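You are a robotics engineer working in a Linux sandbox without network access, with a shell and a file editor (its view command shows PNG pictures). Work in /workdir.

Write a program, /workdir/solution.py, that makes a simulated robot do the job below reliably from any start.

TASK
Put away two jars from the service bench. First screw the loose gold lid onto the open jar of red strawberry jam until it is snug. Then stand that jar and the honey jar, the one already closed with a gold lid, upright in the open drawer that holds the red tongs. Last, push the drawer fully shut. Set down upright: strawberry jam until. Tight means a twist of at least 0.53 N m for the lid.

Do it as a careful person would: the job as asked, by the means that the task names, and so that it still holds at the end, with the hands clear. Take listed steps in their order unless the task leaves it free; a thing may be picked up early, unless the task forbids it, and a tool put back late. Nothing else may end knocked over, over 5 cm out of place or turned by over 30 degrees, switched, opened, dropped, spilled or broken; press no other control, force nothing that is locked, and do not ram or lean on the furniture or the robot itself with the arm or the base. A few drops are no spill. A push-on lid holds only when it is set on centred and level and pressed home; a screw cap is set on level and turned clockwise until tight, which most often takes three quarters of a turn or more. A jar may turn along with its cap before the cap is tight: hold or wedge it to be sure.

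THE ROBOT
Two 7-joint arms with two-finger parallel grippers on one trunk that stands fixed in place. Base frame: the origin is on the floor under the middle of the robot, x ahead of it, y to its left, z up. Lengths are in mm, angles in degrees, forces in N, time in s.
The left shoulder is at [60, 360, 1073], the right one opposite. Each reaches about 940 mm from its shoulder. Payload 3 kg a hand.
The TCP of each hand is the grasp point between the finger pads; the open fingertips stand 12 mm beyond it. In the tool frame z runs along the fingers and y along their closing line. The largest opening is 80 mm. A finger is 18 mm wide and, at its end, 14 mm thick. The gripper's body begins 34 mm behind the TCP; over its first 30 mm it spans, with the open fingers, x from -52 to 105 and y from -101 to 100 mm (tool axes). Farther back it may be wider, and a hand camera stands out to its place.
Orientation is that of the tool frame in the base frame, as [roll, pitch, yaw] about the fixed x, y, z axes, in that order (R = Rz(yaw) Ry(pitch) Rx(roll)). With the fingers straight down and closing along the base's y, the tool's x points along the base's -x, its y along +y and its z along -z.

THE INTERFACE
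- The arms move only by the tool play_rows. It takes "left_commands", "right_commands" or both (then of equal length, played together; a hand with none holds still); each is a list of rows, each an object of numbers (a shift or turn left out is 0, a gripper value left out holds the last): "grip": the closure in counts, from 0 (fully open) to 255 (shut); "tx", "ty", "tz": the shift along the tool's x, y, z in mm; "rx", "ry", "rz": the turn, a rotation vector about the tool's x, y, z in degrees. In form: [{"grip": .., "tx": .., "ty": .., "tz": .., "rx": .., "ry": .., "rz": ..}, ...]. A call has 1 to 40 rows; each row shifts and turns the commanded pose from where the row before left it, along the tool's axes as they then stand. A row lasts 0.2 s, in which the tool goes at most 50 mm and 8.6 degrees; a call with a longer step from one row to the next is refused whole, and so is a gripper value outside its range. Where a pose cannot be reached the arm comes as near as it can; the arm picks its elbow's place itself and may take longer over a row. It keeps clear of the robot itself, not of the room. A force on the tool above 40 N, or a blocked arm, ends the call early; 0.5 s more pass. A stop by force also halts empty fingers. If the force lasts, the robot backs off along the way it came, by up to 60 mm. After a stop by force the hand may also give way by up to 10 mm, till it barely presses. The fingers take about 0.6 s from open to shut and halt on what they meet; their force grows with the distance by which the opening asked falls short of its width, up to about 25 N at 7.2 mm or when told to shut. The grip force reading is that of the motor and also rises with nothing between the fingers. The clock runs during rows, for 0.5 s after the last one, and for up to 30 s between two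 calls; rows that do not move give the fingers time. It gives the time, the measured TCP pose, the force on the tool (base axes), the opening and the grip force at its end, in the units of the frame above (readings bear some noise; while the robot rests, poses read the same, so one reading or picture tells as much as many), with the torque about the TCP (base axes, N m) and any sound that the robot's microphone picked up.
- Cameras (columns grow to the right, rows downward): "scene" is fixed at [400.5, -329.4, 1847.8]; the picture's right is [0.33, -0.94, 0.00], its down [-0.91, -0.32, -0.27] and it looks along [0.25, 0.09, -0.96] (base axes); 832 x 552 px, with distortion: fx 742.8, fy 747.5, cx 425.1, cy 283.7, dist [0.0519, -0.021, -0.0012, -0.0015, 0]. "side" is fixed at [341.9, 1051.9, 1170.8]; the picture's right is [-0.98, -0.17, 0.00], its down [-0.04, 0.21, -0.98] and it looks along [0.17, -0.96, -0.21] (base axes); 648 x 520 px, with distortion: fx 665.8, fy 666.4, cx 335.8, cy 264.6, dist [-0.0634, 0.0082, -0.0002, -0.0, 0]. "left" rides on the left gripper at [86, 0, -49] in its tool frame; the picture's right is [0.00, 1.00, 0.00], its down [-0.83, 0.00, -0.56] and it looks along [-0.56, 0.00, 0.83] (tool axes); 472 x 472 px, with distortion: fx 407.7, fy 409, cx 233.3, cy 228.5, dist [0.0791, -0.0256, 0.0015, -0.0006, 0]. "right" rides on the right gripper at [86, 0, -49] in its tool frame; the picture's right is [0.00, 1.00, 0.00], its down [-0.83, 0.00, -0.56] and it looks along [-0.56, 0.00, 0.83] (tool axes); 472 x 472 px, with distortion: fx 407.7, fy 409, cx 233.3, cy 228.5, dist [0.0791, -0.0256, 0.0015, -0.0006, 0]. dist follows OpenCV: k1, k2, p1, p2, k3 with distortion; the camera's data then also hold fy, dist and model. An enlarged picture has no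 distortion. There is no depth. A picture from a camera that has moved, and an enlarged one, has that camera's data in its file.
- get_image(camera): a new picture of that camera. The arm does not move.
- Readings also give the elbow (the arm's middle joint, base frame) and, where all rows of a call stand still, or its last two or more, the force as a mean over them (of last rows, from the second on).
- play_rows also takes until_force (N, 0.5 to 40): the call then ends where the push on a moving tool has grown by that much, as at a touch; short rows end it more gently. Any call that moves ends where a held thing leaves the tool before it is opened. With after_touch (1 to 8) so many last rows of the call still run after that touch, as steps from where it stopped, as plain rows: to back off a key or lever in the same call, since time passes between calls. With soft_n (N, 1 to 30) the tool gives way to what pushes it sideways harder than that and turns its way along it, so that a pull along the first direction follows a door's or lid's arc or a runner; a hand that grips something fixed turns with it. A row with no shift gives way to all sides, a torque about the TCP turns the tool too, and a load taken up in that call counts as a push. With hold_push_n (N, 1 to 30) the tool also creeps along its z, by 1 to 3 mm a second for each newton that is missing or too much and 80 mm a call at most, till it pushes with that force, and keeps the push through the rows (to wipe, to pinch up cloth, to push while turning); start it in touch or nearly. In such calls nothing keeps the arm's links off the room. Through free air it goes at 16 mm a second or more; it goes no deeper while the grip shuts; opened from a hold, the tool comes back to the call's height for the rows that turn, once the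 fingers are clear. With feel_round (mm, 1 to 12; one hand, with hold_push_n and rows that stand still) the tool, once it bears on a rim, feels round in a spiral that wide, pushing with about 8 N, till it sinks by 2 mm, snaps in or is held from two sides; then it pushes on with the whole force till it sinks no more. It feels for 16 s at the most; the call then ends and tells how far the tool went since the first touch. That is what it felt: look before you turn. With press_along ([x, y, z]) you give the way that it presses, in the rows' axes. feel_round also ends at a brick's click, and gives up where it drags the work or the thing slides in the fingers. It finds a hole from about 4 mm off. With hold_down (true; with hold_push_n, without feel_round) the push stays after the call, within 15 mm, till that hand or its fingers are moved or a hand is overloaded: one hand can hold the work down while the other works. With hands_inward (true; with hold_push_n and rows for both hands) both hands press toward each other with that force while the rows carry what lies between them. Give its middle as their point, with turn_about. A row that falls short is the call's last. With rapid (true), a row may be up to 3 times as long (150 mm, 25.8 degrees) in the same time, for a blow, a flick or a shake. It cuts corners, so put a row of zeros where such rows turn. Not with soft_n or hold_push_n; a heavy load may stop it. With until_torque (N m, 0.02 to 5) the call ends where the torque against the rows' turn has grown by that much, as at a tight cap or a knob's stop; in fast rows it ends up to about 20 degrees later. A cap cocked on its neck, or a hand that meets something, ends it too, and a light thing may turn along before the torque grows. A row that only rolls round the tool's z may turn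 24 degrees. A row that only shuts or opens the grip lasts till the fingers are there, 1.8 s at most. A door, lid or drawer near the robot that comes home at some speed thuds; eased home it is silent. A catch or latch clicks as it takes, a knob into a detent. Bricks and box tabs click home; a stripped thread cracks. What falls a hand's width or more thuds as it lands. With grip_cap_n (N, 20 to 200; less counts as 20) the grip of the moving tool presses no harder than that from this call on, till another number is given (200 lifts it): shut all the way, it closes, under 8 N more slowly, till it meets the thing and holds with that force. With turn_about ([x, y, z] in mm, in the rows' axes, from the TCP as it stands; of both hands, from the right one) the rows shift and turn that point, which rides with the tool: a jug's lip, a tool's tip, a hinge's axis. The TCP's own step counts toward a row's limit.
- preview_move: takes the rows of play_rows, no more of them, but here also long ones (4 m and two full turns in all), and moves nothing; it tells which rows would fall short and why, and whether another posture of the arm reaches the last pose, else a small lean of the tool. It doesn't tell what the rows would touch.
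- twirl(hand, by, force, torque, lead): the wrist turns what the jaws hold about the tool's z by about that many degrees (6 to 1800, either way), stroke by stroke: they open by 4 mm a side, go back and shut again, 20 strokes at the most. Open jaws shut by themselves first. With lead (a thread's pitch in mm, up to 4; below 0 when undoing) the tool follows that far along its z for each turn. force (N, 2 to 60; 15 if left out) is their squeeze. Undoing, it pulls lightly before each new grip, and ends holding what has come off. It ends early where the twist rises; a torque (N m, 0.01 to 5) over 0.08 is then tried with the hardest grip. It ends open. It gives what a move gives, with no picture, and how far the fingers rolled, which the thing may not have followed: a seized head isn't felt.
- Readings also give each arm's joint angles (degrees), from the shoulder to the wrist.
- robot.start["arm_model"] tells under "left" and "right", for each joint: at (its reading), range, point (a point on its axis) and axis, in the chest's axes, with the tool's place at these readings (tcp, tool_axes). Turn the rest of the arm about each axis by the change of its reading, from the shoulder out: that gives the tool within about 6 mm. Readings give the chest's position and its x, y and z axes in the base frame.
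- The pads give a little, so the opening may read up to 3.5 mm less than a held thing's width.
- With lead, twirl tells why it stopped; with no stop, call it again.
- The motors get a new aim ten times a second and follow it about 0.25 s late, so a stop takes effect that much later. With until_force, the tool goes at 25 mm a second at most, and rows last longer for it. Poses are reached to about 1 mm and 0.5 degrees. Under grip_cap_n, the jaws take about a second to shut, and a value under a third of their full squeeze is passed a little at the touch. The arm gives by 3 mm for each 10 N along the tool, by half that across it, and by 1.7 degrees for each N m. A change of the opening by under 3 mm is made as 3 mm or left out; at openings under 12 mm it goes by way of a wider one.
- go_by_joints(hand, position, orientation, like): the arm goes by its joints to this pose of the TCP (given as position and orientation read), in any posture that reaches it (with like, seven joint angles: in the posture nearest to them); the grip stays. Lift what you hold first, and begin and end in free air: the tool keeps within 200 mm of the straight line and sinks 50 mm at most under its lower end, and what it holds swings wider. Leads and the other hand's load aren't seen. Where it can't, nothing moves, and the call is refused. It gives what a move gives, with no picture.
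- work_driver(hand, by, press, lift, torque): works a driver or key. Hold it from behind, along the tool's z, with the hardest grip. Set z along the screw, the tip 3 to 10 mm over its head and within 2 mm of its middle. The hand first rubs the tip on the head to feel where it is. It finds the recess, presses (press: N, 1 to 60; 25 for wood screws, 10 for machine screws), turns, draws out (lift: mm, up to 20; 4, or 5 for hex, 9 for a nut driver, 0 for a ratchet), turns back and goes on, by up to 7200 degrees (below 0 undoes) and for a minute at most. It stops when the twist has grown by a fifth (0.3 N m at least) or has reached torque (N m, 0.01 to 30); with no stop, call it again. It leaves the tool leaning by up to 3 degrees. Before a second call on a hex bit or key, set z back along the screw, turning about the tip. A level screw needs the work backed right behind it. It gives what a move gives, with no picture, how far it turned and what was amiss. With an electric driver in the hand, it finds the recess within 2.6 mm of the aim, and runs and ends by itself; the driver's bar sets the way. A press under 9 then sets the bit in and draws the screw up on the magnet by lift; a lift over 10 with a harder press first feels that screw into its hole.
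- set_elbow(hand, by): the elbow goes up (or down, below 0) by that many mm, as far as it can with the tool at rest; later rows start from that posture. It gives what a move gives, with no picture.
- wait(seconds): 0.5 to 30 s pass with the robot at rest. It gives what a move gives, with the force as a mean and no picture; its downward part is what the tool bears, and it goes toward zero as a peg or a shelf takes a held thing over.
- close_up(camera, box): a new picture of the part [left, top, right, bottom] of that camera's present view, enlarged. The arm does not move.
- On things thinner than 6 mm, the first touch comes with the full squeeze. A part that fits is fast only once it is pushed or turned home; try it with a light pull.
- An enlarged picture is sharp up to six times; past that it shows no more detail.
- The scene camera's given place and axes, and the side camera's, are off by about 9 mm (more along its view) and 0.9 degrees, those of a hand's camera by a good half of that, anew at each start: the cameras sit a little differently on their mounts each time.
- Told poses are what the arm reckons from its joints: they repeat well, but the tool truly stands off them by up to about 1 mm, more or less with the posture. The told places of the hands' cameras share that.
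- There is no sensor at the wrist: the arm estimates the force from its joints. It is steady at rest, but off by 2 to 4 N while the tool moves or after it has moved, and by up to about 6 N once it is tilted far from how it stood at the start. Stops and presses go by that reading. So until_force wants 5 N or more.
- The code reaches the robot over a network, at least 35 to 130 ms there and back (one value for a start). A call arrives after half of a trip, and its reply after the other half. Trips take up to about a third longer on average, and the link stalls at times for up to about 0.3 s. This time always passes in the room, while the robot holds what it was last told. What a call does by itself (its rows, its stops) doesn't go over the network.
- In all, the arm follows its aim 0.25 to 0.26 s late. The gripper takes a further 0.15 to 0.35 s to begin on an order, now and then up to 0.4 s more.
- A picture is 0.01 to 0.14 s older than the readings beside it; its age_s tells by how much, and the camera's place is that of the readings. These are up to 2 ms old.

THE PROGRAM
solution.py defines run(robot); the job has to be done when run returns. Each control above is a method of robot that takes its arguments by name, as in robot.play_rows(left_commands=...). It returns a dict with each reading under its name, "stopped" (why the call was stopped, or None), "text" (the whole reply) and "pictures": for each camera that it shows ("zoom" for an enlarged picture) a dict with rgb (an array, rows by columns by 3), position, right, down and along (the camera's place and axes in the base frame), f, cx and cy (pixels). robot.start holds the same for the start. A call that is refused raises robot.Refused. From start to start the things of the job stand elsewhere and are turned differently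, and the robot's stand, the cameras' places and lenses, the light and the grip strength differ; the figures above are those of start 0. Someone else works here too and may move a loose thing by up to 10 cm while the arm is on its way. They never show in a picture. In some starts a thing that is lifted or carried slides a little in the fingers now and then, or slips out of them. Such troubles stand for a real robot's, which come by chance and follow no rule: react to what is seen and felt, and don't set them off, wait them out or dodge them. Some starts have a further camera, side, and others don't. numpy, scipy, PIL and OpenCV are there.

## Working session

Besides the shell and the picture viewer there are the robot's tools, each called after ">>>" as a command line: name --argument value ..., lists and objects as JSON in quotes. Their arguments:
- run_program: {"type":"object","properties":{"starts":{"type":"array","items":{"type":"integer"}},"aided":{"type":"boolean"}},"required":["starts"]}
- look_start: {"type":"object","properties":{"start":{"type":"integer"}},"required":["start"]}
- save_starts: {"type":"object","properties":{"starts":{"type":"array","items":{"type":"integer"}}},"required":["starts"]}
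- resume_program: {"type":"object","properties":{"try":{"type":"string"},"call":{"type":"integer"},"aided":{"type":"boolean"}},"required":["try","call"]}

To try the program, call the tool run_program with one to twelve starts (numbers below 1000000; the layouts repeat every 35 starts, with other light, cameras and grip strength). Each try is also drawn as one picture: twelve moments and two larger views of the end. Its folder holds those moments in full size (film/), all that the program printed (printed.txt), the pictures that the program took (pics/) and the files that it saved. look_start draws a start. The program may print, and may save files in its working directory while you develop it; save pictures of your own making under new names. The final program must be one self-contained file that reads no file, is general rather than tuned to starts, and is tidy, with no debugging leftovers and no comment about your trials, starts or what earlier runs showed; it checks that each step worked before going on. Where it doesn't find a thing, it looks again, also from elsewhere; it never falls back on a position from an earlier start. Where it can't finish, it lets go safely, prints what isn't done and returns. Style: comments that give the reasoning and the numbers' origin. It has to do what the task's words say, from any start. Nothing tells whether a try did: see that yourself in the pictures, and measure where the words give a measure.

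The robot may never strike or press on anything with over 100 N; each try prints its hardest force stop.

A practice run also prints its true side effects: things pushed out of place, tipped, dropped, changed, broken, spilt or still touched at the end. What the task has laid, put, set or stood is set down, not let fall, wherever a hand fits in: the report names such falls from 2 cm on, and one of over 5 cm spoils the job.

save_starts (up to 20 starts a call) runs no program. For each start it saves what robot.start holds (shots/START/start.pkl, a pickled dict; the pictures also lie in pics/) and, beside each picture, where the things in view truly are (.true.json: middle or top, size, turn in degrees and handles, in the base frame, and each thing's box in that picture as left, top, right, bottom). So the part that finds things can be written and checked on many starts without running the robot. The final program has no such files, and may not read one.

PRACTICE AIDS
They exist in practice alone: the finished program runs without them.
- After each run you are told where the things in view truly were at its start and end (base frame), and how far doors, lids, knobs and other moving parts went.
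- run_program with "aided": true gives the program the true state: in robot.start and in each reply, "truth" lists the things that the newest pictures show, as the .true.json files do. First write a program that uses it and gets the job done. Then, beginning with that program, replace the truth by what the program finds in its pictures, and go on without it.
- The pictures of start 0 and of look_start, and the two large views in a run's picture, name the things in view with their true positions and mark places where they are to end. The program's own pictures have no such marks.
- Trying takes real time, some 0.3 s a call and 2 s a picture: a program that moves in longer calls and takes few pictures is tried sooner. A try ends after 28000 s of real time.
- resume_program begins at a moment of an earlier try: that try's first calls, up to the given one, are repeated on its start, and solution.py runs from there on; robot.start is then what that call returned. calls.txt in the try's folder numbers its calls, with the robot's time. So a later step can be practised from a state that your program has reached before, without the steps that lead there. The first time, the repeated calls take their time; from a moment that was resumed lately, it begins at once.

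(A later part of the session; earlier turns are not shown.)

```bash
cd /workdir && cat src/a_head.py src/c_arm.py
```

```text
"""Screw the lid onto the jam jar, stand both jars in the drawer, push the drawer shut.

One hand sets the lid on the standing jar and runs it down the thread while pressing
the jar onto the bench.  It then lifts the jar into the other hand, which holds the
glass while the lid is tightened against a measured torque.  Things beyond the reach
of an upright hand are first brought nearer with a leaning one.  All things are found
with the hand cameras, by fitting their known shapes to the pictures.

Lengths are in mm, angles in degrees, forces in N, all in the robot's base frame.
"""
import copy
from collections import namedtuple

import cv2
import numpy as np
from scipy.ndimage import map_coordinates
from scipy.spatial.transform import Rotation

UP = np.array([0.0, 0.0, 1.0])

# The bench and its drawer, triangulated from hand-camera pictures.
BENCH_Z = 900.0
SLAB_Z = 868.0          # underside of the worktop
BENCH_END = 265.0       # left end of the worktop, from the drawer's middle
FLOOR_Z = 610.0         # inside of the drawer
WALL_Z = 683.0          # top of the drawer's walls
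PANEL_Z = 719.0         # top of its front panel
HANDLE_Z = 645.0
# Depths behind the outer face of the front panel.
HANDLE_DEPTH = -39.0    # axis of the 12 mm bar
PANEL_DEPTH = 17.0
WALL_DEPTH = 30.0       # inner face of the front wall
OVERHANG = 43.0         # the worktop's edge stands this far before a shut panel
# Half widths: between the side walls, over them, and of the panel.
INNER_HALF, OUTER_HALF, PANEL_HALF = 207.0, 219.0, 245.0

# The things, as measured.  `top` is the height of the lid's top or of the jar's rim and
# `width` the diameter there.  `tips` is how low the fingertips go to hold that part: just
# clear of the bench or of the jar's shoulder, on which they would drag the jar as they open.
Shape = namedtuple("Shape", "top width tips")
LID = Shape(top=14.0, width=60.5, tips=3.0)
OPEN_JAM = Shape(top=103.0, width=55.0, tips=91.5)
SHUT_JAM = Shape(top=107.0, width=60.5, tips=95.0)
HONEY = Shape(top=99.0, width=59.5, tips=84.0)
LID_HEIGHT = 14.0
JAR_RADIUS = 36.0


class Trouble(Exception):
    """A step did not work; the job looks again and retries."""


def unit(bearing):
    """Level unit vectors at these angles from the x axis."""
    turn = np.radians(bearing)
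    return np.stack([np.cos(turn), np.sin(turn), 0 * turn], -1)


def at_height(point, z):
    return np.array([point[0], point[1], z], float)


def apart(a, b):
    """Level distance between two points."""
    return float(np.hypot(a[0] - b[0], a[1] - b[1]))


def circle(centre, radius, count):
    return centre + radius * unit(np.linspace(0, 360, count, endpoint=False))


class Drawer(namedtuple("Drawer", "origin bearing edge")):
    """Middle of the front panel's outer face (on the floor), the direction in which
    the drawer shuts, and the depth of the worktop's edge behind that face."""

    def point(self, depth, left, z):
        depth, left, z = (np.asarray(v, float)[..., None] for v in (depth, left, z))
        return (self.origin + depth * unit(self.bearing)
                + left * unit(self.bearing + 90) + z * UP)

    def local(self, point):
        """Depth and leftward offset of a point."""
        offset = point - self.origin
        return offset @ unit(self.bearing), offset @ unit(self.bearing + 90)


# ----------------------------------------------------------------------------- arms

# From the arm model: the wrist's centre lies 207 mm behind the TCP and 88 mm off the
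# tool's axis, and at most 719 mm from the shoulder.  The limits keep the elbow bent.
WRIST_BEHIND, WRIST_ASIDE = 207.0, 88.0
EASY_STRETCH, FULL_STRETCH = 695.0, 713.0
LEAST_STRETCH = 400.0   # nearer than this, a leaning hand runs joint 6 into its stop
# The hand as boxes in the tool frame (low corner, high corner): open fingers, body,
# the block on its back, camera with stalk, last link.
HAND_BOXES = np.array([[[-10, -62, -34], [10, 62, 12]],
                       [[-31, -101, -100], [31, 101, -34]],
                       [[-52, -15, -80], [0, 15, -40]],
                       [[0, -16, -100], [110, 16, -34]],
                       [[-55, -100, -300], [55, 100, -100]]], float)
# The two links before the last lie on the shoulder's side however the hand is spun.
WRIST_BOX = np.array([[0, -95, -270], [150, 95, -145]], float)
LEVEL_POSTURE = [0, 0, 0, 126, 100, 78, -132]   # joints of a hand that points at the other
STROKE = 300.0          # nearly all of joint 7's range; the lid's thread takes about 260
SAFE_Z = 1200.0         # hands pass over everything on the bench at this height
TOUCH = 7.0             # clear of the 2 to 4 N error of the moving force estimate


def attitude(bearing, lean=0.0, spin=0.0):
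    """Tool axes: fingers leaning from straight down toward `bearing`, the hand spun
    anticlockwise about them.  An upright hand's camera looks toward bearing + spin."""
    return Rotation.from_euler("ZYZ", [bearing, 180.0 - lean, -spin], degrees=True).as_matrix()


def hand_clearance(position, angles, points):
    """Least distance between the hand at this pose and any of the points."""
    def to_box(local, box):
        outside = np.maximum(np.maximum(box[0] - local, local - box[1]), 0)
        return np.linalg.norm(outside, axis=1).min()

    if not len(points):
        return np.inf
    local = (points - position) @ attitude(*angles)
    unspun = (points - position) @ attitude(*angles[:2])
    return min(to_box(unspun, WRIST_BOX), *(to_box(local, box) for box in HAND_BOXES))


class Arm:
    """One arm.  Poses are a TCP position and the angles that `attitude` takes; the
    angles are not wrapped, so they also say which way round the wrist turns."""

    def __init__(self, robot, readings, name):
        self.robot, self.readings, self.name = robot, readings, name
        # The arms mirror each other.  Joint 7 lets the right hand spin from -119 to 209
        # degrees off its bearing from the shoulder, the left hand from -209 to 119.
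        self.side = 1.0 if name == "right" else -1.0
        model = robot.start["arm_model"][name]
        self.shoulder = np.add(robot.start["chest position"], model["point"][1])
        view = -self.axes[:, 0]
        self.angles = np.array([np.degrees(np.arctan2(view[1], view[0])), 0.0, 0.0])
        self.camera_error = None
        self.load = None        # name of the thing in the fingers

    def read(self, what):
        return np.array(self.readings[f"{self.name}_{what}"], float)

    @property
    def position(self):
        return self.read("position")

    @property
    def axes(self):
        return Rotation.from_euler("xyz", self.read("orientation"), degrees=True).as_matrix()

    def bearing_to(self, point):
        offset = point[:2] - self.shoulder[:2]
        return float(np.degrees(np.arctan2(offset[1], offset[0])))

    def opposite(self, angles):
        """The attitude half a turn away that lies within joint 7's range."""
        return (*angles[:2], angles[2] + (180 if angles[2] < self.side * 45 else -180))

    def wound_up(self, place):
        """The upright attitude over a place from which a full clockwise stroke starts."""
        return (self.bearing_to(place), 0, self.side * 45 + STROKE / 2)

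    def stretch(self, position, angles=(0.0, 0.0, 0.0)):
        """Distance from the shoulder to the wrist's centre at this pose."""
        fingers = attitude(*angles)[:, 2]
        offset = position - WRIST_BEHIND * fingers - self.shoulder
        along = offset @ fingers
        return float(np.hypot(along, np.linalg.norm(offset - along * fingers) - WRIST_ASIDE))

    def drawn_in(self, position, angles=(0.0, 0.0, 0.0)):
        """The position, moved toward the shoulder as far as the reach demands."""
        while self.stretch(position, angles) > FULL_STRETCH:
            position = position - 2.0 * unit(self.bearing_to(position))
        return position

    def play(self, rows, **options):
        """Play rows, 40 to a call; tell why they were stopped, if they were."""
        for first in range(0, len(rows), 40):
            reply = self.robot.play_rows(
                **{f"{self.name}_commands": rows[first:first + 40]}, **options)
            self.readings.update(reply)
            if reply["stopped"]:
                return reply["stopped"]
        return None

    def go(self, position, angles=None, step=40.0, **options):
        """Go straight to a pose in steps of at most `step` mm; tell why it stopped early."""
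        start, first = self.position, self.angles
        last = first if angles is None else np.array(angles, float)
        # What the present attitude lacks of its nominal one is made up along the way.
        lack = Rotation.from_matrix(attitude(*first).T @ self.axes).as_rotvec()
        swing = abs(last[1] - first[1]) + np.degrees(np.linalg.norm(lack))
        if max(first[1], last[1]) > 0:
            swing += abs(last[0] - first[0]) + abs(last[2] - first[2])
        else:
            swing += abs(last[0] + last[2] - first[0] - first[2])
        # A row may turn 8.6 degrees at most.
        count = int(np.ceil(max(1, np.linalg.norm(position - start) / step, swing / 8.0)))
        # Shorter rows at both ends spare the load a jolt.
        shares = [0.35, 0.7] + [1.0] * (count - 2) + [0.7, 0.35] if count > 2 else [1.0] * count
        parts = np.cumsum([0.0] + shares) / sum(shares)
        places = [start + part * (position - start) for part in parts]
        turns = [first + part * (last - first) for part in parts]
        frames = [attitude(*turn) @ Rotation.from_rotvec((1 - part) * lack).as_matrix()
                  for turn, part in zip(turns, parts)]
        rows = []
        for i in range(len(shares)):
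            shift = (places[i + 1] - places[i]) @ frames[i]
            turn = Rotation.from_matrix(frames[i].T @ frames[i + 1]).as_rotvec(degrees=True)
            rows.append(dict(zip(("tx", "ty", "tz", "rx", "ry", "rz"),
                                 map(float, (*shift, *turn)))))
        stopped = self.play(rows, **options)
        self.angles = last
        if stopped:
            misses = [np.linalg.norm(place - self.position)
                      + 100 * np.linalg.norm(frame - self.axes)
                      for place, frame in zip(places, frames)]
            self.angles = turns[int(np.argmin(misses))]
        self.check_load(stopped)
        return stopped

    def move(self, position, angles=None, step=40.0, within=3.0):
        """Go through free air and end `within` so many mm of the position."""
        if self.load:
            step = min(step, 28.0)      # an easy 140 mm a second
        for _ in range(3):
            stopped = self.go(position, angles, step)
            if stopped:
                raise Trouble(f"the {self.name} arm was stopped: {stopped}")
            if np.linalg.norm(position - self.position) <= within:
                return
        if np.linalg.norm(position - self.position) > max(within, 4.0):
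            raise Trouble(f"the {self.name} arm cannot reach {np.round(position)}")

    def swing(self, position, angles, joints=None):
        """Go by the joints, high over the bench.  Straight moves let the elbow drift toward
        a joint's stop; this brings back the plain posture, with the elbow on top."""
        bearing = self.bearing_to(position)
        if joints is None:
            joints = [self.side * bearing, 20, 0, 80, 0, 80 - angles[1],
                      self.side * (bearing - angles[0] - angles[2])]
        turn = Rotation.from_matrix(attitude(*angles)).as_euler("xyz", degrees=True)
        try:
            reply = self.robot.go_by_joints(
                hand=self.name, position=[float(v) for v in position],
                orientation=turn.tolist(), like=[float(v) for v in joints])
        except self.robot.Refused:
            self.move(position, angles)
            return
        self.readings.update(reply)
        if reply["stopped"]:
            raise Trouble(f"the {self.name} arm was stopped: {reply['stopped']}")
        self.angles = np.array(angles, float)

    def rise(self):
        if self.position[2] < SAFE_Z - 10:
            self.move(self.drawn_in(at_height(self.position, SAFE_Z), self.angles), within=60)

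    def travel(self, position, angles):
        """Take the empty hand to a pose from above."""
        self.rise()
        self.swing(self.drawn_in(at_height(position, max(position[2], SAFE_Z)), angles), angles)
        if position[2] < SAFE_Z:
            self.move(position)

    def park(self):
        """Stand beside the shoulder, out of the other arm's way."""
        place = np.array([300.0, -self.side * 500, 1300])
        if np.linalg.norm(place - self.position) > 20:
            self.travel(place, (0, 0, 0))

    def feel(self, position, force=TOUCH, step=4.0):
        """Creep to a position; tell whether something was touched on the way."""
        return bool(self.go(position, step=step, until_force=force))

    def spin(self, clockwise, rate, **options):
        """Turn about the fingers' axis, `rate` degrees a row; give the angle turned."""
        count = int(np.ceil(clockwise / rate))
        before = self.axes
        stopped = self.play([{"rz": clockwise / count}] * count, **options)
        turn = before.T @ self.axes
        turned = (np.degrees(np.arctan2(turn[1, 0], turn[0, 0])) + 20) % 360 - 20
        self.angles = self.angles - [0.0, 0.0, turned]
        self.check_load(stopped)
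        return turned

    def open(self):
        self.load = None
        self.play([{"grip": 0}])

    def close(self):
        """Shut the fingers; give the width that they met."""
        self.play([{"grip": 255}])
        return float(self.read("opening"))

    def check_load(self, stopped):
        # Everything that is carried here is over 50 mm wide.
        if self.load and (self.read("opening") < 48.0 or "left the tool" in (stopped or "")):
            name, self.load = self.load, None
            raise Trouble(f"the {name} slipped out of the {self.name} hand")

    def picture(self):
        return self.robot.get_image(camera=self.name)["pictures"][self.name]

    def look(self):
        return View(self.picture(), self.camera_error)
```

```bash
cd /workdir && cat src/e_job.py | sed -n 1,410p
```

```text
# -------------------------------------------------------------------------- the job

SEATED = 109.0          # height of the lid's top when it rests on the start of the thread
MEETING = np.array([540.0, 0.0, 1200.0])    # midway between the arms, clear of the bench
OVER_JARS = 1130.0      # a jar that hangs from the TCP at this height clears a standing one
TIGHT = 0.53            # N m, from the task
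TWIST_ERROR = 0.14      # the most by which the wrists' torque estimates overrate a twist
ATTEMPTS = 12


def holder_route(holder):
    """Where the hand that holds the glass stands aside, waits beside the jar, and grips it."""
    # It comes in level from its own side, its camera underneath, and takes the glass near
    # its foot with the middle of the pads.
    inward = np.array([0.0, holder.side, 0.0])
    hold = MEETING - 70 * UP - 6 * inward
    return hold - 240 * inward + 70 * UP, hold - 140 * inward, hold


class Job:
    def __init__(self, robot):
        self.robot = robot
        readings = dict(robot.start)
        self.arms = [Arm(robot, readings, name) for name in ("right", "left")]
        self.bench = Bench(self.arms)
        self.close_looks = {}   # thing -> its place as last seen from near by
        self.drawer = None
        self.tongs = None       # points that the tongs cover on the drawer's floor
        self.holder = None      # the arm that has come over to hold the glass
        self.stowed = {}        # jar -> its place on the drawer's floor
        self.under_way = None   # the jar that has left for the drawer but is not yet seen in it
        self.pushes = 0
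        self.steps = [("screw the lid tight", self.close_jam),
                      ("stand the jam jar in the drawer", lambda: self.stow("jam jar")),
                      ("stand the honey jar in the drawer", lambda: self.stow("honey jar")),
                      ("push the drawer shut", self.shut_drawer)]

    def run(self):
        """Work through the steps.  After any trouble, start from a fresh look at the bench."""
        for attempt in range(ATTEMPTS):
            try:
                self.clear_hands()
                if self.under_way:
                    self.has_arrived(self.look_in_drawer(self.drawer))
                if len(self.stowed) < 2:
                    self.survey(attempt)
                while self.steps:
                    self.steps[0][1]()
                    self.steps.pop(0)
                break
            except (Trouble, self.robot.Refused) as trouble:
                print(f"Trying again: {trouble}.")
        try:
            self.clear_hands()
        except (Trouble, self.robot.Refused) as trouble:
            print(f"Could not draw back: {trouble}.")
        if self.steps:
            print("Not done: " + "; ".join(words for words, _ in self.steps) + ".")

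    def clear_hands(self):
        """Put down whatever is held and stand both arms aside."""
        if self.holder:
            self.dismiss_holder()
        for arm in self.arms:
            if arm.load:
                self.put_down(arm, self.bench.places[arm.load])
            elif arm.read("opening") < 75:
                arm.open()
        # The arm that reaches furthest across leaves first.
        for arm in sorted(self.arms, key=lambda arm: arm.side * arm.position[1], reverse=True):
            arm.park()

    def other_arm(self, arm):
        return next(other for other in self.arms if other is not arm)

    # ---- looking

    def survey(self, attempt):
        """Find the drawer and the things, from a different stand at each attempt."""
        # With headings 35 degrees apart, the 60 degree pictures overlap and span the bench.
        ahead, aside = ((420, 300), (520, 180), (580, 420))[attempt % 3]
        views = []
        for arm in self.arms:
            pictures = []
            for heading in (-35, 0, 35):
                arm.travel(np.array([ahead, -arm.side * aside, 1340.0]), (arm.side * heading, 0, 0))
                pictures.append(arm.picture())
            if arm.camera_error is None:
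                arm.camera_error = mounting_error(pictures, arm.position, arm.axes)
            views += [View(picture, arm.camera_error) for picture in pictures]
            arm.park()
        if self.drawer is None:
            self.measure_drawer(guess_drawer(views))
        self.find_things(views)

    def look_in_drawer(self, drawer):
        arm = min(self.arms, key=lambda arm: apart(arm.shoulder, drawer.origin))
        # Leaning back by 22 degrees turns the camera's slanted view almost straight down.
        arm.travel(drawer.point(90, 0, 1130), (drawer.bearing, -22, 0))
        view = arm.look()
        arm.park()
        return view

    def measure_drawer(self, guess):
        if guess is None:
            raise Trouble("the red tongs were not seen")
        view = self.look_in_drawer(guess)
        drawer = drawer_fit(view, guess)
        if drawer is None:
            raise Trouble("no open drawer was seen round the tongs")
        self.drawer, self.tongs = drawer, tongs_points(view)
        # From a jar's radius behind the worktop's edge to short of the appliances.
        self.bench.spots = [drawer.point(drawer.edge + depth, left, BENCH_Z)
                            for depth in range(48, 190, 20)
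                            for left in range(-800, int(BENCH_END) - 55, 20)]

    def find_things(self, views):
        bench = self.bench
        lids, mouths, capped = (agreed_places(views, shape, self.drawer)
                                for shape in (LID, OPEN_JAM, HONEY))
        # After a mishap the lid may be on or off its jar, whatever was meant.
        if bench.places and not self.stowed:
            if lids and mouths and len(capped) < 2:
                bench.note_lid_off()
            elif len(capped) >= 2 and not lids:
                bench.note_lid_on()
        if self.stowed:
            seen = {"honey jar": capped}
        elif "lid" in bench.shapes:
            seen = {"lid": lids, "jam jar": mouths, "honey jar": capped}
        elif len(capped) < 2:
            raise Trouble("one of the jars was not seen")
        else:
            # Shut, the jars look alike from above; each is the one nearer its last place.
            capped = sorted(capped[:2], key=lambda place: apart(place, bench.places["jam jar"])
                            - apart(place, bench.places["honey jar"]))
            seen = {"jam jar": capped[:1], "honey jar": capped[1:]}
        for name, places in seen.items():
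            if not places:
                raise Trouble(f"the {name} was not seen")
        for name, places in seen.items():
            # A close look is worth more than a distant one that may only be a little off.
            close = self.close_looks.get(name, places[0])
            bench.places[name] = close if apart(close, places[0]) < 40 else places[0]

    def sight(self, arm, name):
        """Look for a thing near its known place, and note where it stands now."""
        shape, known, start = self.bench.shapes[name], self.bench.places[name], arm.position
        looks = []
        # A lamp mirrored in a lid or in the jam bleaches it; a step aside gets rid of that.
        for aside in (0, 55, -55):
            if aside:
                arm.move(arm.drawn_in(start + aside * arm.axes[:, 1], arm.angles), within=8)
            # Someone may have moved it by 100 mm.  From near by, a clean outline scores over 0.7.
            found = [(place, score) for place, score in sightings(arm.look(), shape)
                     if score > 0.5 and apart(place, known) < 130]
            if found:
                looks.append(min(found, key=lambda look: apart(look[0], known)))
                if looks[-1][1] > 0.7:
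                    break
        if aside:
            arm.move(start)
        if not looks:
            self.close_looks.pop(name, None)
            raise Trouble(f"the {name} is no longer where it was")
        place, _ = max(looks, key=lambda look: look[1])
        self.bench.places[name] = self.close_looks[name] = place
        return place

    def viewpoint(self, arm, name, angles):
        """A pose from which the hand sees a thing closely, with the fingers above all else."""
        grip = self.bench.grip(name, self.bench.places[name], angles)
        # The jars' tops are at 1007 mm at most; a hand that holds the lid needs 20 mm more.
        height = 1060 if angles[1] or name == "lid" else 1080
        return arm.drawn_in(at_height(grip - 70 * attitude(*angles)[:, 2], height), angles)

    def inspect(self, arm, name, angles):
        """Sight a thing from its viewpoint, following it if it stands off its known place."""
        for _ in range(3):
            known = self.bench.places[name]
            arm.move(self.viewpoint(arm, name, angles), angles)
            if apart(self.sight(arm, name), known) < 20:
                return self.bench.places[name]
        raise Trouble(f"the {name} does not stay in its place")

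    def pinpoint(self, arm, name, angles):
        """Sight a thing from opposite sides, so that the camera's errors cancel."""
        first = self.inspect(arm, name, arm.opposite(angles))
        second = self.inspect(arm, name, angles)
        if apart(first, second) > 8:
            raise Trouble(f"the {name} has been moved")
        self.bench.places[name] = (first + second) / 2

    # ---- handling

    def fetch(self, arm, name, angles, exactly=False):
        """Go to a thing, look at it closely, come in along the fingers and grip it."""
        bench = self.bench
        self.other_arm(arm).park()
        first = arm.opposite(angles) if exactly else angles
        arm.travel(self.viewpoint(arm, name, first), first)
        (self.pinpoint if exactly else self.inspect)(arm, name, angles)
        if not bench.can_grasp(name, arm, bench.places[name], angles, slack=15):
            raise Trouble(f"the {name} stands awkwardly")
        grip = arm.drawn_in(bench.grip(name, bench.places[name], angles), angles)
        if angles[1]:
            arm.move(grip - 60 * attitude(*angles)[:, 2], step=15)
        if arm.feel(grip):
            raise Trouble(f"the {arm.name} hand met something on its way to the {name}")
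        self.take_hold(arm, name)

    def take_hold(self, arm, name):
        # The pads give by up to 3.5 mm; a grip that is off centre reads less still.
        if abs(arm.close() - self.bench.shapes[name].width) > 3.5:
            raise Trouble(f"the {name} was missed")
        arm.load = name

    def lower(self, arm, position):
        """Lower the load till it stands, expected with the TCP at this position; let go."""
        # It touches early if it has slid down in the fingers.
        arm.move(position + 14 * UP, step=20)
        if not arm.feel(position - 8 * UP, step=1.2):
            raise Trouble(f"nothing was felt under the {arm.load}")
        arm.open()
        arm.move(arm.position - 60 * arm.axes[:, 2], step=15, within=8)

    def put_down(self, arm, spot):
        """Set the load down on the bench."""
        name, angles = arm.load, (arm.bearing_to(spot), *arm.angles[1:])
        grip = self.bench.grip(name, spot, angles)
        height = max(arm.position[2], grip[2] + CARRY)
        arm.move(arm.drawn_in(at_height(arm.position, height), arm.angles), step=10)
        arm.move(arm.drawn_in(at_height(grip, height), angles), angles)
        self.lower(arm, grip)
        self.bench.places[name] = self.close_looks[name] = spot

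    def make_handy(self, names):
        """Rearrange the bench till an arm that reaches the drawer can work on these things;
        give that arm."""
        arms = [arm for arm in self.arms if self.berth(arm) is not None]
        for _ in range(6):
            plans = [(shifts, arm) for arm in arms
                     if (shifts := self.bench.plan(names, arm)) is not None]
            if not plans:
                break
            shifts, arm = min(plans, key=lambda plan: (len(plan[0]), sum(
                apart(plan[1].shoulder, self.bench.places[name]) for name in names)))
            if not shifts:
                return arm
            name, mover, angles, spot = shifts[0]
            self.fetch(mover, name, angles)
            self.put_down(mover, spot)
        raise Trouble(f"there is no way to get at the {' and '.join(names)}")

    # ---- the lid

    def close_jam(self):
        bench = self.bench
        arm = self.make_handy([name for name in ("jam jar", "lid") if name in bench.shapes])
        wound_up = arm.wound_up(bench.places["jam jar"])
        if "lid" in bench.shapes:
            self.set_lid_on(arm, wound_up)
        else:
            self.fetch(arm, "jam jar", wound_up, exactly=True)
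        # Pressed onto the bench, the jar stays behind till the lid has run down the thread.
        if arm.spin(STROKE, 10, hold_push_n=12) < STROKE - 60:
            raise Trouble("the lid could not be run down")
        self.tighten(arm)

    def set_lid_on(self, arm, angles):
        bench = self.bench
        self.fetch(arm, "lid", bench.grasps("lid", arm)[0], exactly=True)
        arm.move(arm.drawn_in(at_height(arm.position, 1060)), step=15)
        self.pinpoint(arm, "jam jar", angles)
        if not bench.can_grasp("jam jar", arm, bench.places["jam jar"], angles, slack=15):
            raise Trouble("the jam jar stands awkwardly")
        seat = bench.places["jam jar"] + SEATED * UP
        arm.move(seat + 28 * UP, step=12)
        seat += arm.position - held_lid_fit(arm.look(), arm.position)
        arm.move(seat + 14 * UP, step=6, within=0.7)
        if not arm.feel(seat - 8 * UP, step=1.0):
            raise Trouble("the lid did not meet the jar")
        # A lid that is off centre by more than its play lands on the rim, 7 mm too high.
        if arm.position[2] > seat[2] + 3.5:
            arm.check_load(arm.play([{}] * 4, hold_push_n=8, feel_round=5))
        if arm.position[2] > seat[2] + 3.5:
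            raise Trouble("the lid did not go onto the neck")
        bench.note_lid_on()
        arm.load = "jam jar"

    def tighten(self, arm):
        """Lift the jar by its lid into the other hand, and twist."""
        holder = self.other_arm(arm)
        aside, beside, hold = holder_route(holder)
        arm.move(arm.position + 20 * UP, step=5)
        holder.swing(aside, (holder.side * 90, 89.9, 0), LEVEL_POSTURE)
        self.holder = holder
        arm.move(arm.drawn_in(at_height(arm.position, MEETING[2])))
        # The jar can tilt about either hand's closing line, and works its way out of the
        # fingers when the two line up.  So a stroke runs from 30 degrees before the
        # crosswise position to 30 degrees after it.
        bearing = arm.bearing_to(MEETING)
        wound_up = (bearing, 0, arm.side * 90 - 60 - bearing)
        arm.move(MEETING, wound_up)
        holder.move(beside)
        holder.move(hold, step=12)
        # Long skidding works the jar down out of both grips, so two strokes are the most.
        for _ in range(2):
            if holder.close() < JAR_RADIUS:
                self.bench.note_lid_off()
                self.bench.places["lid"], arm.load = self.close_looks["lid"], "lid"
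                raise Trouble("the jar did not come along with its lid")
            twist = self.stroke(arm, holder)
            if twist > TIGHT + TWIST_ERROR:
                print(f"The lid is tight: it took a twist of {twist:.2f} N m.")
                self.dismiss_holder()
                return
            holder.open()
            arm.move(MEETING, wound_up)
        raise Trouble("the lid did not come tight")

    def stroke(self, arm, holder):
        """Turn the lid by up to 60 degrees in small steps; give the highest torque reached."""
        def torque():
            # Both wrists bear the same twist, and their errors are independent.
            return (arm.read("wrist_torque")[2] - holder.read("wrist_torque")[2]) / 2

        slack, highest = torque(), 0.0
        for _ in range(20):
            arm.spin(3, 1.5)
            twist = torque() - slack
            highest = max(highest, twist)
            # Aim at a double margin.  Where the pads skid first, the single one will do;
            # short of that, turn on till they wedge again.
            skidding = twist < highest - TWIST_ERROR
            if highest > TIGHT + (1 if skidding else 2) * TWIST_ERROR:
                break
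        return highest

    def dismiss_holder(self):
        """Take the holder away, but only once the jar hangs from the other hand."""
        holder, arm = self.holder, self.other_arm(self.holder)
        if not arm.load and JAR_RADIUS < holder.read("opening") < 75:
            arm.open()
            self.take_hold(arm, "jam jar")
        holder.open()
        aside, beside, _ = holder_route(holder)
        if apart(holder.position, aside) > 50:
            holder.move(beside, step=20)
            holder.move(aside)
        self.holder = None
        holder.park()

    # ---- the drawer

    def berth(self, arm):
        """The roomiest place on the drawer's floor that the arm reaches, or None."""
        drawer, rated = self.drawer, []
        # The wrist passes the worktop's edge at 100 mm, and the open hand the side walls.
        for depth in range(70, int(drawer.edge) - 100, 4):
            for left in range(-140, 141, 10):
                place = drawer.point(depth, left, FLOOR_Z)
                to_tongs = np.linalg.norm(self.tongs[:, :2] - place[:2], axis=1).min(initial=np.inf)
                room = min(depth - WALL_DEPTH, to_tongs) - JAR_RADIUS
                # The open fingers need 62 mm beside the jar, and the other jar's lid 31.
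                if (room > 8 and arm.stretch(place + 100 * UP) < EASY_STRETCH
                        and all(apart(place, other) > 115 for other in self.stowed.values())):
                    rated.append((min(room, 18) - apart(place, arm.shoulder) / 100, tuple(place)))
        return np.array(max(rated)[1]) if rated else None

    def stow(self, name):
        if name in self.stowed:
            return
        bench = self.bench
        arm = next((arm for arm in self.arms if arm.load == name), None)
        if arm is None:
            arm = self.make_handy([name])
            self.fetch(arm, name, bench.grasps(name, arm)[0])
            arm.move(arm.position + CARRY * UP, step=8)
        place = self.berth(arm)
        # The camera faces the robot: on the other side it would hit the worktop.
        bearing = arm.bearing_to(place)
        angles = (bearing, 0, self.drawer.bearing - bearing)
        if arm.position[2] < OVER_JARS and bench.others(name):
            arm.move(arm.drawn_in(at_height(arm.position, OVER_JARS)))
        self.under_way = name
        arm.move(at_height(place, arm.position[2]), angles)
        self.lower(arm, bench.grip(name, place))
        arm.move(arm.position + 30 * UP)
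        if not self.has_arrived(arm.look()):
            raise Trouble(f"the {name} is not seen standing in the drawer")

    def has_arrived(self, view):
        """Whether the jar under way shows its lid level and at its full height over the
        drawer's floor; if so, it is noted as stowed."""
        name = self.under_way
        shape = self.bench.shapes[name]
        for place, _ in sightings(view, shape._replace(top=shape.top + FLOOR_Z - BENCH_Z)):
            depth, left = self.drawer.local(place)
            if (0 < depth < self.drawer.edge + OVERHANG and abs(left) < INNER_HALF
                    and all(apart(place, other) > 50 for other in self.stowed.values())):
                self.stowed[name], self.under_way = at_height(place, FLOOR_Z), None
                del self.bench.places[name]
                return True
        return False

    def shut_drawer(self):
        """Push the drawer half way by its panel, then home by its handle."""
        drawer = self.drawer
        touch = HANDLE_DEPTH - 17       # the bar's radius and half a leaning finger
```

```bash
cd /workdir && cat src/d_bench.py; cat src/b_vision.py
```

```text
# ------------------------------------------------------------------------- planning

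Shift = namedtuple("Shift", "name arm angles spot")
LEAST_ROOM = 10.0       # between the hand and a bystander: the error of a distant sighting
LEANS = (0, 20, 35, 50, 62)     # at the last, shoulder, wrist and TCP stand in one line
CARRY = 25.0            # loads travel this far over the bench, so a slip does no harm


class Bench:
    """What stands where on the worktop, and how the hands can get at it."""

    def __init__(self, arms):
        self.arms = arms
        self.places = {}
        self.spots = []         # places along the front edge to which things may be moved
        self.note_lid_off()

    def note_lid_on(self):
        self.shapes = {"jam jar": SHUT_JAM, "honey jar": HONEY}
        self.places.pop("lid", None)

    def note_lid_off(self):
        self.shapes = {"lid": LID, "jam jar": OPEN_JAM, "honey jar": HONEY}

    def grip(self, name, place, angles=(0.0, 0.0, 0.0)):
        """The TCP's position for holding a thing that stands at a place."""
        lean = np.radians(angles[1])
        # A fingertip ends 12 mm beyond the TCP and is 18 mm wide.
        return place + (self.shapes[name].tips + 12 * np.cos(lean) + 9 * np.sin(lean)) * UP

    def others(self, name):
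        return [other for other in self.places if other != name]

    def room(self, name, position, angles):
        """Clearance between the hand and the things other than the named one."""
        points = [circle(self.places[other] + height * UP, radius, 16)
                  for other in self.others(name)
                  for height in np.arange(self.shapes[other].top, 0, -20)
                  for radius in (15, JAR_RADIUS if height < 85 else 31)]
        return hand_clearance(position, angles, np.concatenate(points)) if points else np.inf

    def can_grasp(self, name, arm, place, angles, slack=0.0):
        """Clearance for coming in along the fingers to a thing at a place, else zero."""
        grip, fingers = self.grip(name, place, angles), attitude(*angles)[:, 2]
        # No lean reaches further than the last, so it is given the benefit of the doubt.
        most = FULL_STRETCH + 20 if angles[1] == LEANS[-1] else EASY_STRETCH + slack
        if not (LEAST_STRETCH if angles[1] else 0) < arm.stretch(grip, angles) < most:
            return 0.0
        room = min(self.room(name, grip - back * fingers, angles) for back in (0, 35, 70))
        return room if room > LEAST_ROOM else 0.0

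    def grasps(self, name, arm, leans=(0,)):
        """The attitudes in which the arm can take a thing, best first."""
        place = self.places[name]
        bearing = arm.bearing_to(place)
        rated = []
        for lean in leans:
            # An upright hand must have room in joint 7 to look from the opposite side too.
            # A leaning one keeps its camera on top, clear of the bench.
            for spin in (180,) if lean else (*range(-90, 16, 15), *range(75, 181, 15)):
                angles = (bearing, lean, arm.side * spin)
                room = self.can_grasp(name, arm, place, angles)
                if room:
                    rated.append((lean + abs(spin) / 20 - min(room, 30), angles))
        return [angles for _, angles in sorted(rated)]

    def is_handy(self, name, arm):
        """Whether the arm can work on the thing with an upright hand."""
        # Fingers that turn above the jam jar sweep 62 mm round it, at the honey's height.
        crowded = (name == "jam jar" and "honey jar" in self.places
                   and apart(self.places[name], self.places["honey jar"]) < 110)
        return not crowded and bool(self.grasps(name, arm))

    def way_is_clear(self, name, arm, angles, spot):
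        """Whether a thing can be carried straight to a spot, just over the bench."""
        for part in np.linspace(0.1, 1, 10):
            place = self.places[name] + part * (spot - self.places[name])
            turned = (arm.bearing_to(place), *angles[1:])
            if self.room(name, self.grip(name, place, turned) + CARRY * UP, turned) < LEAST_ROOM:
                return False
            for other in self.others(name):
                least = min(2 * JAR_RADIUS + 20, apart(self.places[name], self.places[other]))
                if other != "lid" and apart(place, self.places[other]) < least:
                    return False
        return True

    def best_shift(self, name, cost):
        """The cheapest move of a thing to a free spot, by either arm, or None."""
        start = self.places[name]
        # Leaning further, the hand's back would scrape the bench beside the flat lid.
        leans = LEANS[:3] if name == "lid" else LEANS
        holds = [(arm, angles) for arm in self.arms for angles in self.grasps(name, arm, leans)]
        holds.sort(key=lambda hold: hold[1][1])

        def total(spot):
            # Things 125 mm apart leave room for the open fingers, 170 mm for the hand's body.
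            gap = min([apart(spot, self.places[other]) for other in self.others(name)] + [170])
            return cost(spot) + apart(spot, start) + 3 * (170 - gap) + (np.inf if gap < 125 else 0)

        for spot in sorted(self.spots, key=total):
            if total(spot) >= cost(start):
                break
            for arm, angles in holds:
                turned = (arm.bearing_to(spot), *angles[1:])
                if (self.can_grasp(name, arm, spot, turned)
                        and self.way_is_clear(name, arm, angles, spot)):
                    return Shift(name, arm, angles, spot)
        return None

    def next_shift(self, name, arm):
        """A move that brings a thing nearer to being handy for the arm, or None."""
        place = self.places[name]

        def excess(spot):
            return arm.stretch(self.grip(name, spot)) - (EASY_STRETCH - 12)

        def awkward(spot):
            # Costs count as mm of carrying, and outweigh any carry across the bench.
            if excess(spot) > 0:
                return 500 + 4 * excess(spot)
            return 800 if apart(spot, place) < 30 else 0

        shift = self.best_shift(name, awkward)
        if shift:
            return shift
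        # It is hemmed in: clear the lanes along which the hands would come.
        lanes = [place - back * unit(each.bearing_to(place))
                 for each in self.arms for back in (0, 80, 160, 240)]

        def in_the_way(spot):
            return 8 * max(0, 200 - min(apart(spot, point) for point in lanes))

        for other in sorted(self.others(name), key=lambda other: -in_the_way(self.places[other])):
            shift = self.best_shift(other, in_the_way)
            if shift:
                return shift
        return None

    def plan(self, names, arm):
        """The moves that make all the named things handy for the arm, or None."""
        future, shifts = copy.copy(self), []
        while len(shifts) < 6:
            unhandy = [name for name in names if not future.is_handy(name, arm)]
            if not unhandy:
                return shifts
            shift = future.next_shift(unhandy[0], arm)
            if not shift:
                break
            future.places = {**future.places, shift.name: shift.spot}
            shifts.append(shift)
        return None


# --------------------------------------------------------------------------- vision

# Outline of an open finger pad as its own camera sees it (tool frame, the +y finger):
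# along the end face, across the tip, round the far corner and up the far side.
PAD_OUTLINE = np.array([[6.5, 51, 11.3], [6.5, 40, 11.3], [-4, 40, 11.5],
                        [-8.5, 40, 7], [-8.5, 40, -5]])
AROUND = circle(0, 1.0, 48)
LID_ROUNDING = 1.0      # its edges are rounded, so the outline runs a little inside them
RIM_RADIUS = 26.5       # middle of the glass at the jar's mouth
JAM_LEVEL = 65.0        # height of the jam's surface
LEAST_SCORE = 0.3       # a lamp's glare takes a true outline's score down to about this


class View:
    """A hand-camera picture, undistorted, with the camera's mounting error taken out.

    `error` is a shift along the camera's axes and a roll about its line of sight.
    Colours are logarithms of channel ratios, which shadows and exposure leave alone."""

    def __init__(self, picture, error):
        axes = np.array([picture[key] for key in ("right", "down", "along")], float)
        self.place = picture["position"] + error[:3] @ axes
        self.axes = Rotation.from_euler("z", -error[3], degrees=True).as_matrix() @ axes
        self.lens = np.array([[picture["f"], 0, picture["cx"]],
                              [0, picture["fy"], picture["cy"]], [0, 0, 1]])
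        size = picture["rgb"].shape[1::-1]
        maps = cv2.initUndistortRectifyMap(self.lens, np.array(picture["dist"]), None,
                                           self.lens, size, cv2.CV_32FC1)
        rgb = cv2.GaussianBlur(picture["rgb"].astype(np.float32), (0, 0), 0.6)
        rgb = cv2.remap(rgb, *maps, cv2.INTER_LINEAR, borderValue=(np.nan,) * 3)
        red, green, blue = np.log(rgb + 8).transpose(2, 0, 1)
        self.light = (red + green + blue) / 3
        self.redness = red - green      # wood 0.2, honey 0.4 to 0.8, jam 0.7 to 1.6
        self.yellow = green - blue      # floor 0.1, wood 0.3, gold 0.8
        self.red = np.clip((self.redness - 0.4) / 0.3, 0, 1) * (self.yellow < 0.3)
        self.gold = np.clip((self.yellow - 0.45) / 0.25, 0, 1)

    def project(self, points):
        seen = (points - self.place) @ (self.lens @ self.axes).T
        return seen[..., :2] / np.maximum(seen[..., 2:], 1.0)

    def on_level(self, pixels, z):
        """Where the rays of these pixels meet a level plane."""
        pixels = np.reshape(pixels, (-1, 2))
        rays = np.c_[pixels, np.ones(len(pixels))] @ np.linalg.inv(self.lens @ self.axes).T
        return self.place + rays * (z - self.place[2]) / np.minimum(rays[:, 2:], -1e-3)

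    def sample(self, channel, points):
        """Values of a channel where points appear; NaN outside the picture."""
        column, row = np.moveaxis(self.project(points), -1, 0)
        return map_coordinates(channel, [row, column], order=1, cval=np.nan, prefilter=False)

    def mean(self, channel, points):
        """Mean over the last axis of the points; those out of sight count as zero."""
        return np.nan_to_num(self.sample(channel, points)).mean(-1)

    def step(self, channel, points, across):
        """How much higher the channel is on one side of the points than on the other."""
        return np.nan_to_num(self.sample(channel, points + across)
                             - self.sample(channel, points - across))


def search(score, start, reach, step, rounds=1):
    """The best candidate on a grid round `start`, and its score.  Each further round
    searches a grid half as wide-meshed round the best so far."""
    best, reach, step = (np.array(v, float) for v in (start, reach, step))
    for _ in range(rounds):
        ticks = [s * np.arange(-n, n + 1) for s, n in zip(step, np.ceil(reach / step))]
        grid = best + np.stack(np.meshgrid(*ticks), -1).reshape(-1, len(best))
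        scores = np.concatenate([score(grid[i:i + 4000]) for i in range(0, len(grid), 4000)])
        best = grid[np.argmax(scores)]
        reach, step = np.minimum(reach, step), step / 2
    return best, float(scores.max())


def polyline(corners, count):
    """`count` points on each side of a polyline."""
    corners = np.asarray(corners, float)
    part = (np.arange(count)[:, None, None] + 0.5) / count
    return (corners[:-1] + part * (corners[1:] - corners[:-1])).reshape(-1, 3)


def mounting_error(pictures, position, axes):
    """Error of a hand camera's told place, from where it sees its own open fingers.
    `position` and `axes` are the tool's pose at the last picture."""
    views = [View(picture, np.zeros(4)) for picture in pictures]
    # The dark pads stay put in the pictures while the background changes.
    view, light = views[-1], np.max([view.light for view in views], axis=0)
    pad = polyline(PAD_OUTLINE, 10)
    pads = (position + np.r_[pad, pad * [1, -1, 1]] @ axes.T - view.place) @ view.axes.T
    outward = np.repeat([[0, -1, 1], [0, 1, 1]], len(pad), axis=0) @ axes.T

    def score(errors, margin):
        rolls = Rotation.from_euler("z", errors[:, 3:], degrees=True).as_matrix()
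        points = view.place + (pads - errors[:, None, :3]) @ rolls @ view.axes
        return np.clip(view.step(light, points, margin * outward), -0.6, 0.6).mean(-1)

    # The reach is three times the stated mounting error, which is largest along the view.
    error, _ = search(lambda e: score(e, 1.5), np.zeros(4), (12, 12, 21, 0), (1.5, 1.5, 3, 1))
    error, _ = search(lambda e: score(e, 0.6), error, (2, 2, 4, 1.2), (0.7, 0.7, 1.4, 0.4), 2)
    return search(lambda e: score(e, 0.25), error, (0.4, 0.4, 0.8, 0.2), (0.2, 0.2, 0.4, 0.1), 2)[0]


def on_bench(spots, height=0.0):
    """Level coordinates as points so high over the bench, ready to have offsets added."""
    return np.c_[spots, np.full(len(spots), BENCH_Z + height)][:, None]


def lid_outline(view, tops, width):
    """Outlines of level lids with the middles of their tops at these points."""
    points = tops - LID_ROUNDING * UP + width / 2 * AROUND
    # Toward the camera the outline is the skirt's lower edge, elsewhere the top's.
    facing = ((view.place - points) * AROUND).sum(-1, keepdims=True) > 0
    return points - facing * (LID_HEIGHT - 2 * LID_ROUNDING) * UP


def gold_edge(view, outlines):
    """How sharply the colour turns gold across each outline."""
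    return np.clip(view.step(view.yellow, outlines, -AROUND), -0.4, 0.4).mean(-1)


def lid_fit(view, shape, seed, reach):
    """Place and score (0 to 1) of a gold lid whose top is as high as the shape's."""
    disc = np.r_[circle(0, 10, 6), circle(0, 19, 12), circle(0, 26, 18)]

    def outline(spots):
        return lid_outline(view, on_bench(spots, shape.top), shape.width)

    def coarse(spots):
        return (view.mean(view.gold, on_bench(spots, shape.top) + disc)
                - view.mean(view.gold, outline(spots) + 4.0 * AROUND))

    spot, _ = search(coarse, seed[:2], (reach, reach), (4, 4), 2)
    spot, _ = search(lambda spots: gold_edge(view, outline(spots)), spot, (4, 4), (1, 1), 3)
    # Gold has to reach right up to the outline, but for two pixels of blur.
    margin = max(2.5, 2 * np.linalg.norm(on_bench([spot]) - view.place) / view.lens[0, 0])
    score = view.step(view.gold, outline([spot]), -margin * AROUND).mean()
    return at_height(spot, BENCH_Z), float(score)


def lies_loose(view, top, jar):
    """Whether the lid seen in the direction of a point lies on the bench, not on such a jar."""
    def sharpness(shape):
        seed = view.on_level(view.project(top), BENCH_Z + shape.top)[0]
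        place, _ = lid_fit(view, shape, seed, 8)
        return gold_edge(view, lid_outline(view, place + shape.top * UP, shape.width))

    # Only at its true height does a lid look the right size.  A loose lid fits twice as
    # well on the bench as on a jar; one on a jar fits at least as well there.
    return sharpness(LID) > 1.45 * sharpness(jar)


def held_lid_fit(view, position):
    """The middle of the top of the lid that an upright hand with its TCP here holds."""
    def score(tops):
        return gold_edge(view, lid_outline(view, tops[:, None], LID.width))

    # It may have been gripped off centre, and have slid down in the fingers since.
    return search(score, position - 4 * UP, (4, 4, 6), (1, 1, 1), 3)[0]


def mouth_fit(view, seed, reach):
    """Place and score (0 to 1) of the open jar: a red disc under a dark glass rim."""
    # From straight above, the neck hides all of the jam but a disc of 26 mm radius.
    disc = np.r_[circle(0, 10, 6), circle(0, 19, 12), circle(0, 25, 18)]
    toward = at_height(view.place - seed, 0)
    # On the camera's side the jam shows through the glass below its surface as well.
    beyond = JAR_RADIUS * AROUND[AROUND @ toward < 0.3 * np.linalg.norm(toward)]

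    def coarse(spots):
        surface = on_bench(spots, JAM_LEVEL)
        return (view.mean(view.red, surface + disc) - view.mean(view.red, surface + beyond)
                - view.mean(view.gold, on_bench(spots, OPEN_JAM.top) + disc))

    def fine(spots):
        rim = on_bench(spots, OPEN_JAM.top - 1) + RIM_RADIUS * AROUND
        darker = sum(view.step(view.light, rim + side * AROUND, side * AROUND)
                     for side in (-1.2, 1.2))
        return np.clip(darker, -1, 1).mean(-1)

    spot, score = search(coarse, seed[:2], (reach, reach), (4, 4), 2)
    # From aside, more jam shows than the disc covers, which leaves it 10 mm of play.
    spot, _ = search(fine, spot, (12, 12), (1, 1), 3)
    return at_height(spot, BENCH_Z), score


def sightings(view, shape):
    """Places where the picture shows a thing of this shape, each with its score."""
    is_open = shape is OPEN_JAM
    colour, level = (view.red, JAM_LEVEL) if is_open else (view.gold, shape.top)
    mask = cv2.morphologyEx(np.uint8(colour > 0.5), cv2.MORPH_OPEN, np.ones((5, 5)))
    _, _, stats, middles = cv2.connectedComponentsWithStats(mask)
    found = []
    for area, middle in zip(stats[1:, cv2.CC_STAT_AREA], middles[1:]):
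        seed = view.on_level(middle, BENCH_Z + level)[0]
        distance = np.linalg.norm(seed - view.place)
        # Specks under a tenth of a lid's area, and things far beyond reach, don't count.
        if distance > 1200 or area * (distance / view.lens[0, 0]) ** 2 < 300:
            continue
        if is_open:
            place, score = mouth_fit(view, seed, 52)
        else:
            place, score = lid_fit(view, shape, seed, 36)
            loose = lies_loose(view, place + shape.top * UP, HONEY if shape is LID else shape)
            if loose != (shape is LID):
                continue
        if score > LEAST_SCORE and all(apart(place, other) > 20 for other, _ in found):
            found.append((place, score))
    return found


def agreed_places(views, shape, drawer):
    """Places on the worktop with a thing of this shape; first, where most views agree."""
    seen = []
    for view in views:
        for place, score in sightings(view, shape):
            depth, left = drawer.local(place)
            if 0 < depth - drawer.edge < 500 and left < BENCH_END:
                seen.append((place, score))
    places = []
    while seen:
        groups = [[other for other in seen if apart(other[0], place) < 30] for place, _ in seen]
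        members, scores = zip(*max(groups, key=lambda group: sum(score for _, score in group)))
        if sum(scores) < 0.5:   # crusts and half-hidden lids get this far
            break
        places.append(np.average(members, axis=0, weights=scores))
        seen = [other for other in seen if apart(other[0], places[-1]) > 60]
    return places


def tongs_points(view):
    """Thin red streaks in the picture, as points on the drawer's floor."""
    mask = np.uint8(view.red > 0.3)
    broad = cv2.dilate(cv2.morphologyEx(mask, cv2.MORPH_OPEN, np.ones((13, 13))), np.ones((15, 15)))
    pixels = np.argwhere(mask > broad)[:, ::-1]
    return view.on_level(pixels, FLOOR_Z + 10)


def bench_edge(views):
    """The worktop's front edge, where wood meets the greyer floor and cabinets, as the
    bearing of its inward normal and its distance from the robot."""
    along = np.linspace(-700, 700, 71)[:, None]

    def score(lines, margin):
        inward, left = unit(lines[:, 0])[:, None], unit(lines[:, 0] + 90)[:, None]
        points = lines[:, 1, None, None] * inward + along * left
        total = 0
        for view in views:
            # From in front, the worktop's face hides its top edge's background.
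            in_front = (inward @ view.place)[..., None] < lines[:, 1, None, None]
            edge = points + np.where(in_front, SLAB_Z, BENCH_Z) * UP
            total += np.clip(view.step(view.yellow, edge, margin * inward), -0.2, 0.2).mean(-1)
        return total

    line, _ = search(lambda c: score(c, 25), (0, 600), (72, 320), (3, 20))
    return search(lambda c: score(c, 6), line, (4, 30), (0.5, 4), 2)[0]


def guess_drawer(views):
    """Roughly where the drawer round the red tongs is, or None."""
    bearing, distance = bench_edge(views)
    inward = unit(bearing)
    tongs = np.concatenate([tongs_points(view) for view in views])
    # The drawer stands out some 200 mm from the worktop, and the tongs lie near that edge.
    tongs = tongs[np.abs(tongs @ inward - distance + 100) < 150]
    if len(tongs) < 100:
        return None
    origin = at_height(np.median(tongs, axis=0), 0) - 170 * inward
    return Drawer(origin, bearing, distance - origin @ inward)


def drawer_fit(view, guess):
    """The drawer in a picture taken from above it, or None."""
    # Edges as (depth, left, height) at both ends, points on each, and their outward side.
    lines = [([(depth, -PANEL_HALF, PANEL_Z), (depth, PANEL_HALF, PANEL_Z)], 16, (way, 0))
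             for depth, way in ((0, -1), (PANEL_DEPTH, 1))]
    for side in (-1, 1):
        lines += [([(0, side * PANEL_HALF, PANEL_Z), (PANEL_DEPTH, side * PANEL_HALF, PANEL_Z)],
                   3, (0, side))]
        lines += [([(WALL_DEPTH, side * half, WALL_Z), (170, side * half, WALL_Z)],
                   6, (0, side * way)) for half, way in ((INNER_HALF, -1), (OUTER_HALF, 1))]
    points = np.concatenate([polyline(ends, count) for ends, count, _ in lines])
    outward = np.concatenate([np.tile([*way, 0], (count, 1)) for _, count, way in lines])

    def score(poses, margin):
        # The tops of panel and walls face the lamps, so they outshine what lies beside them.
        turns = Rotation.from_euler("z", -poses[:, 2:], degrees=True).as_matrix()
        placed = points @ turns + (poses * [1, 1, 0])[:, None]
        brighter = view.step(view.light, placed, -margin * outward @ turns)
        return np.clip(brighter, -0.1, 0.25).mean(-1)

    pose = (*guess.origin[:2], guess.bearing)
    pose, _ = search(lambda c: score(c, 4), pose, (130, 130, 2), (4, 4, 1))
    pose, fit = search(lambda c: score(c, 2), pose, (4, 4, 1), (1, 1, 0.25), 2)
    if fit < 0.12:      # half of what full contrast all round would give
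        return None
    origin = at_height(pose, 0)
    return Drawer(origin, pose[2], guess.edge - guess.local(origin)[0])
```

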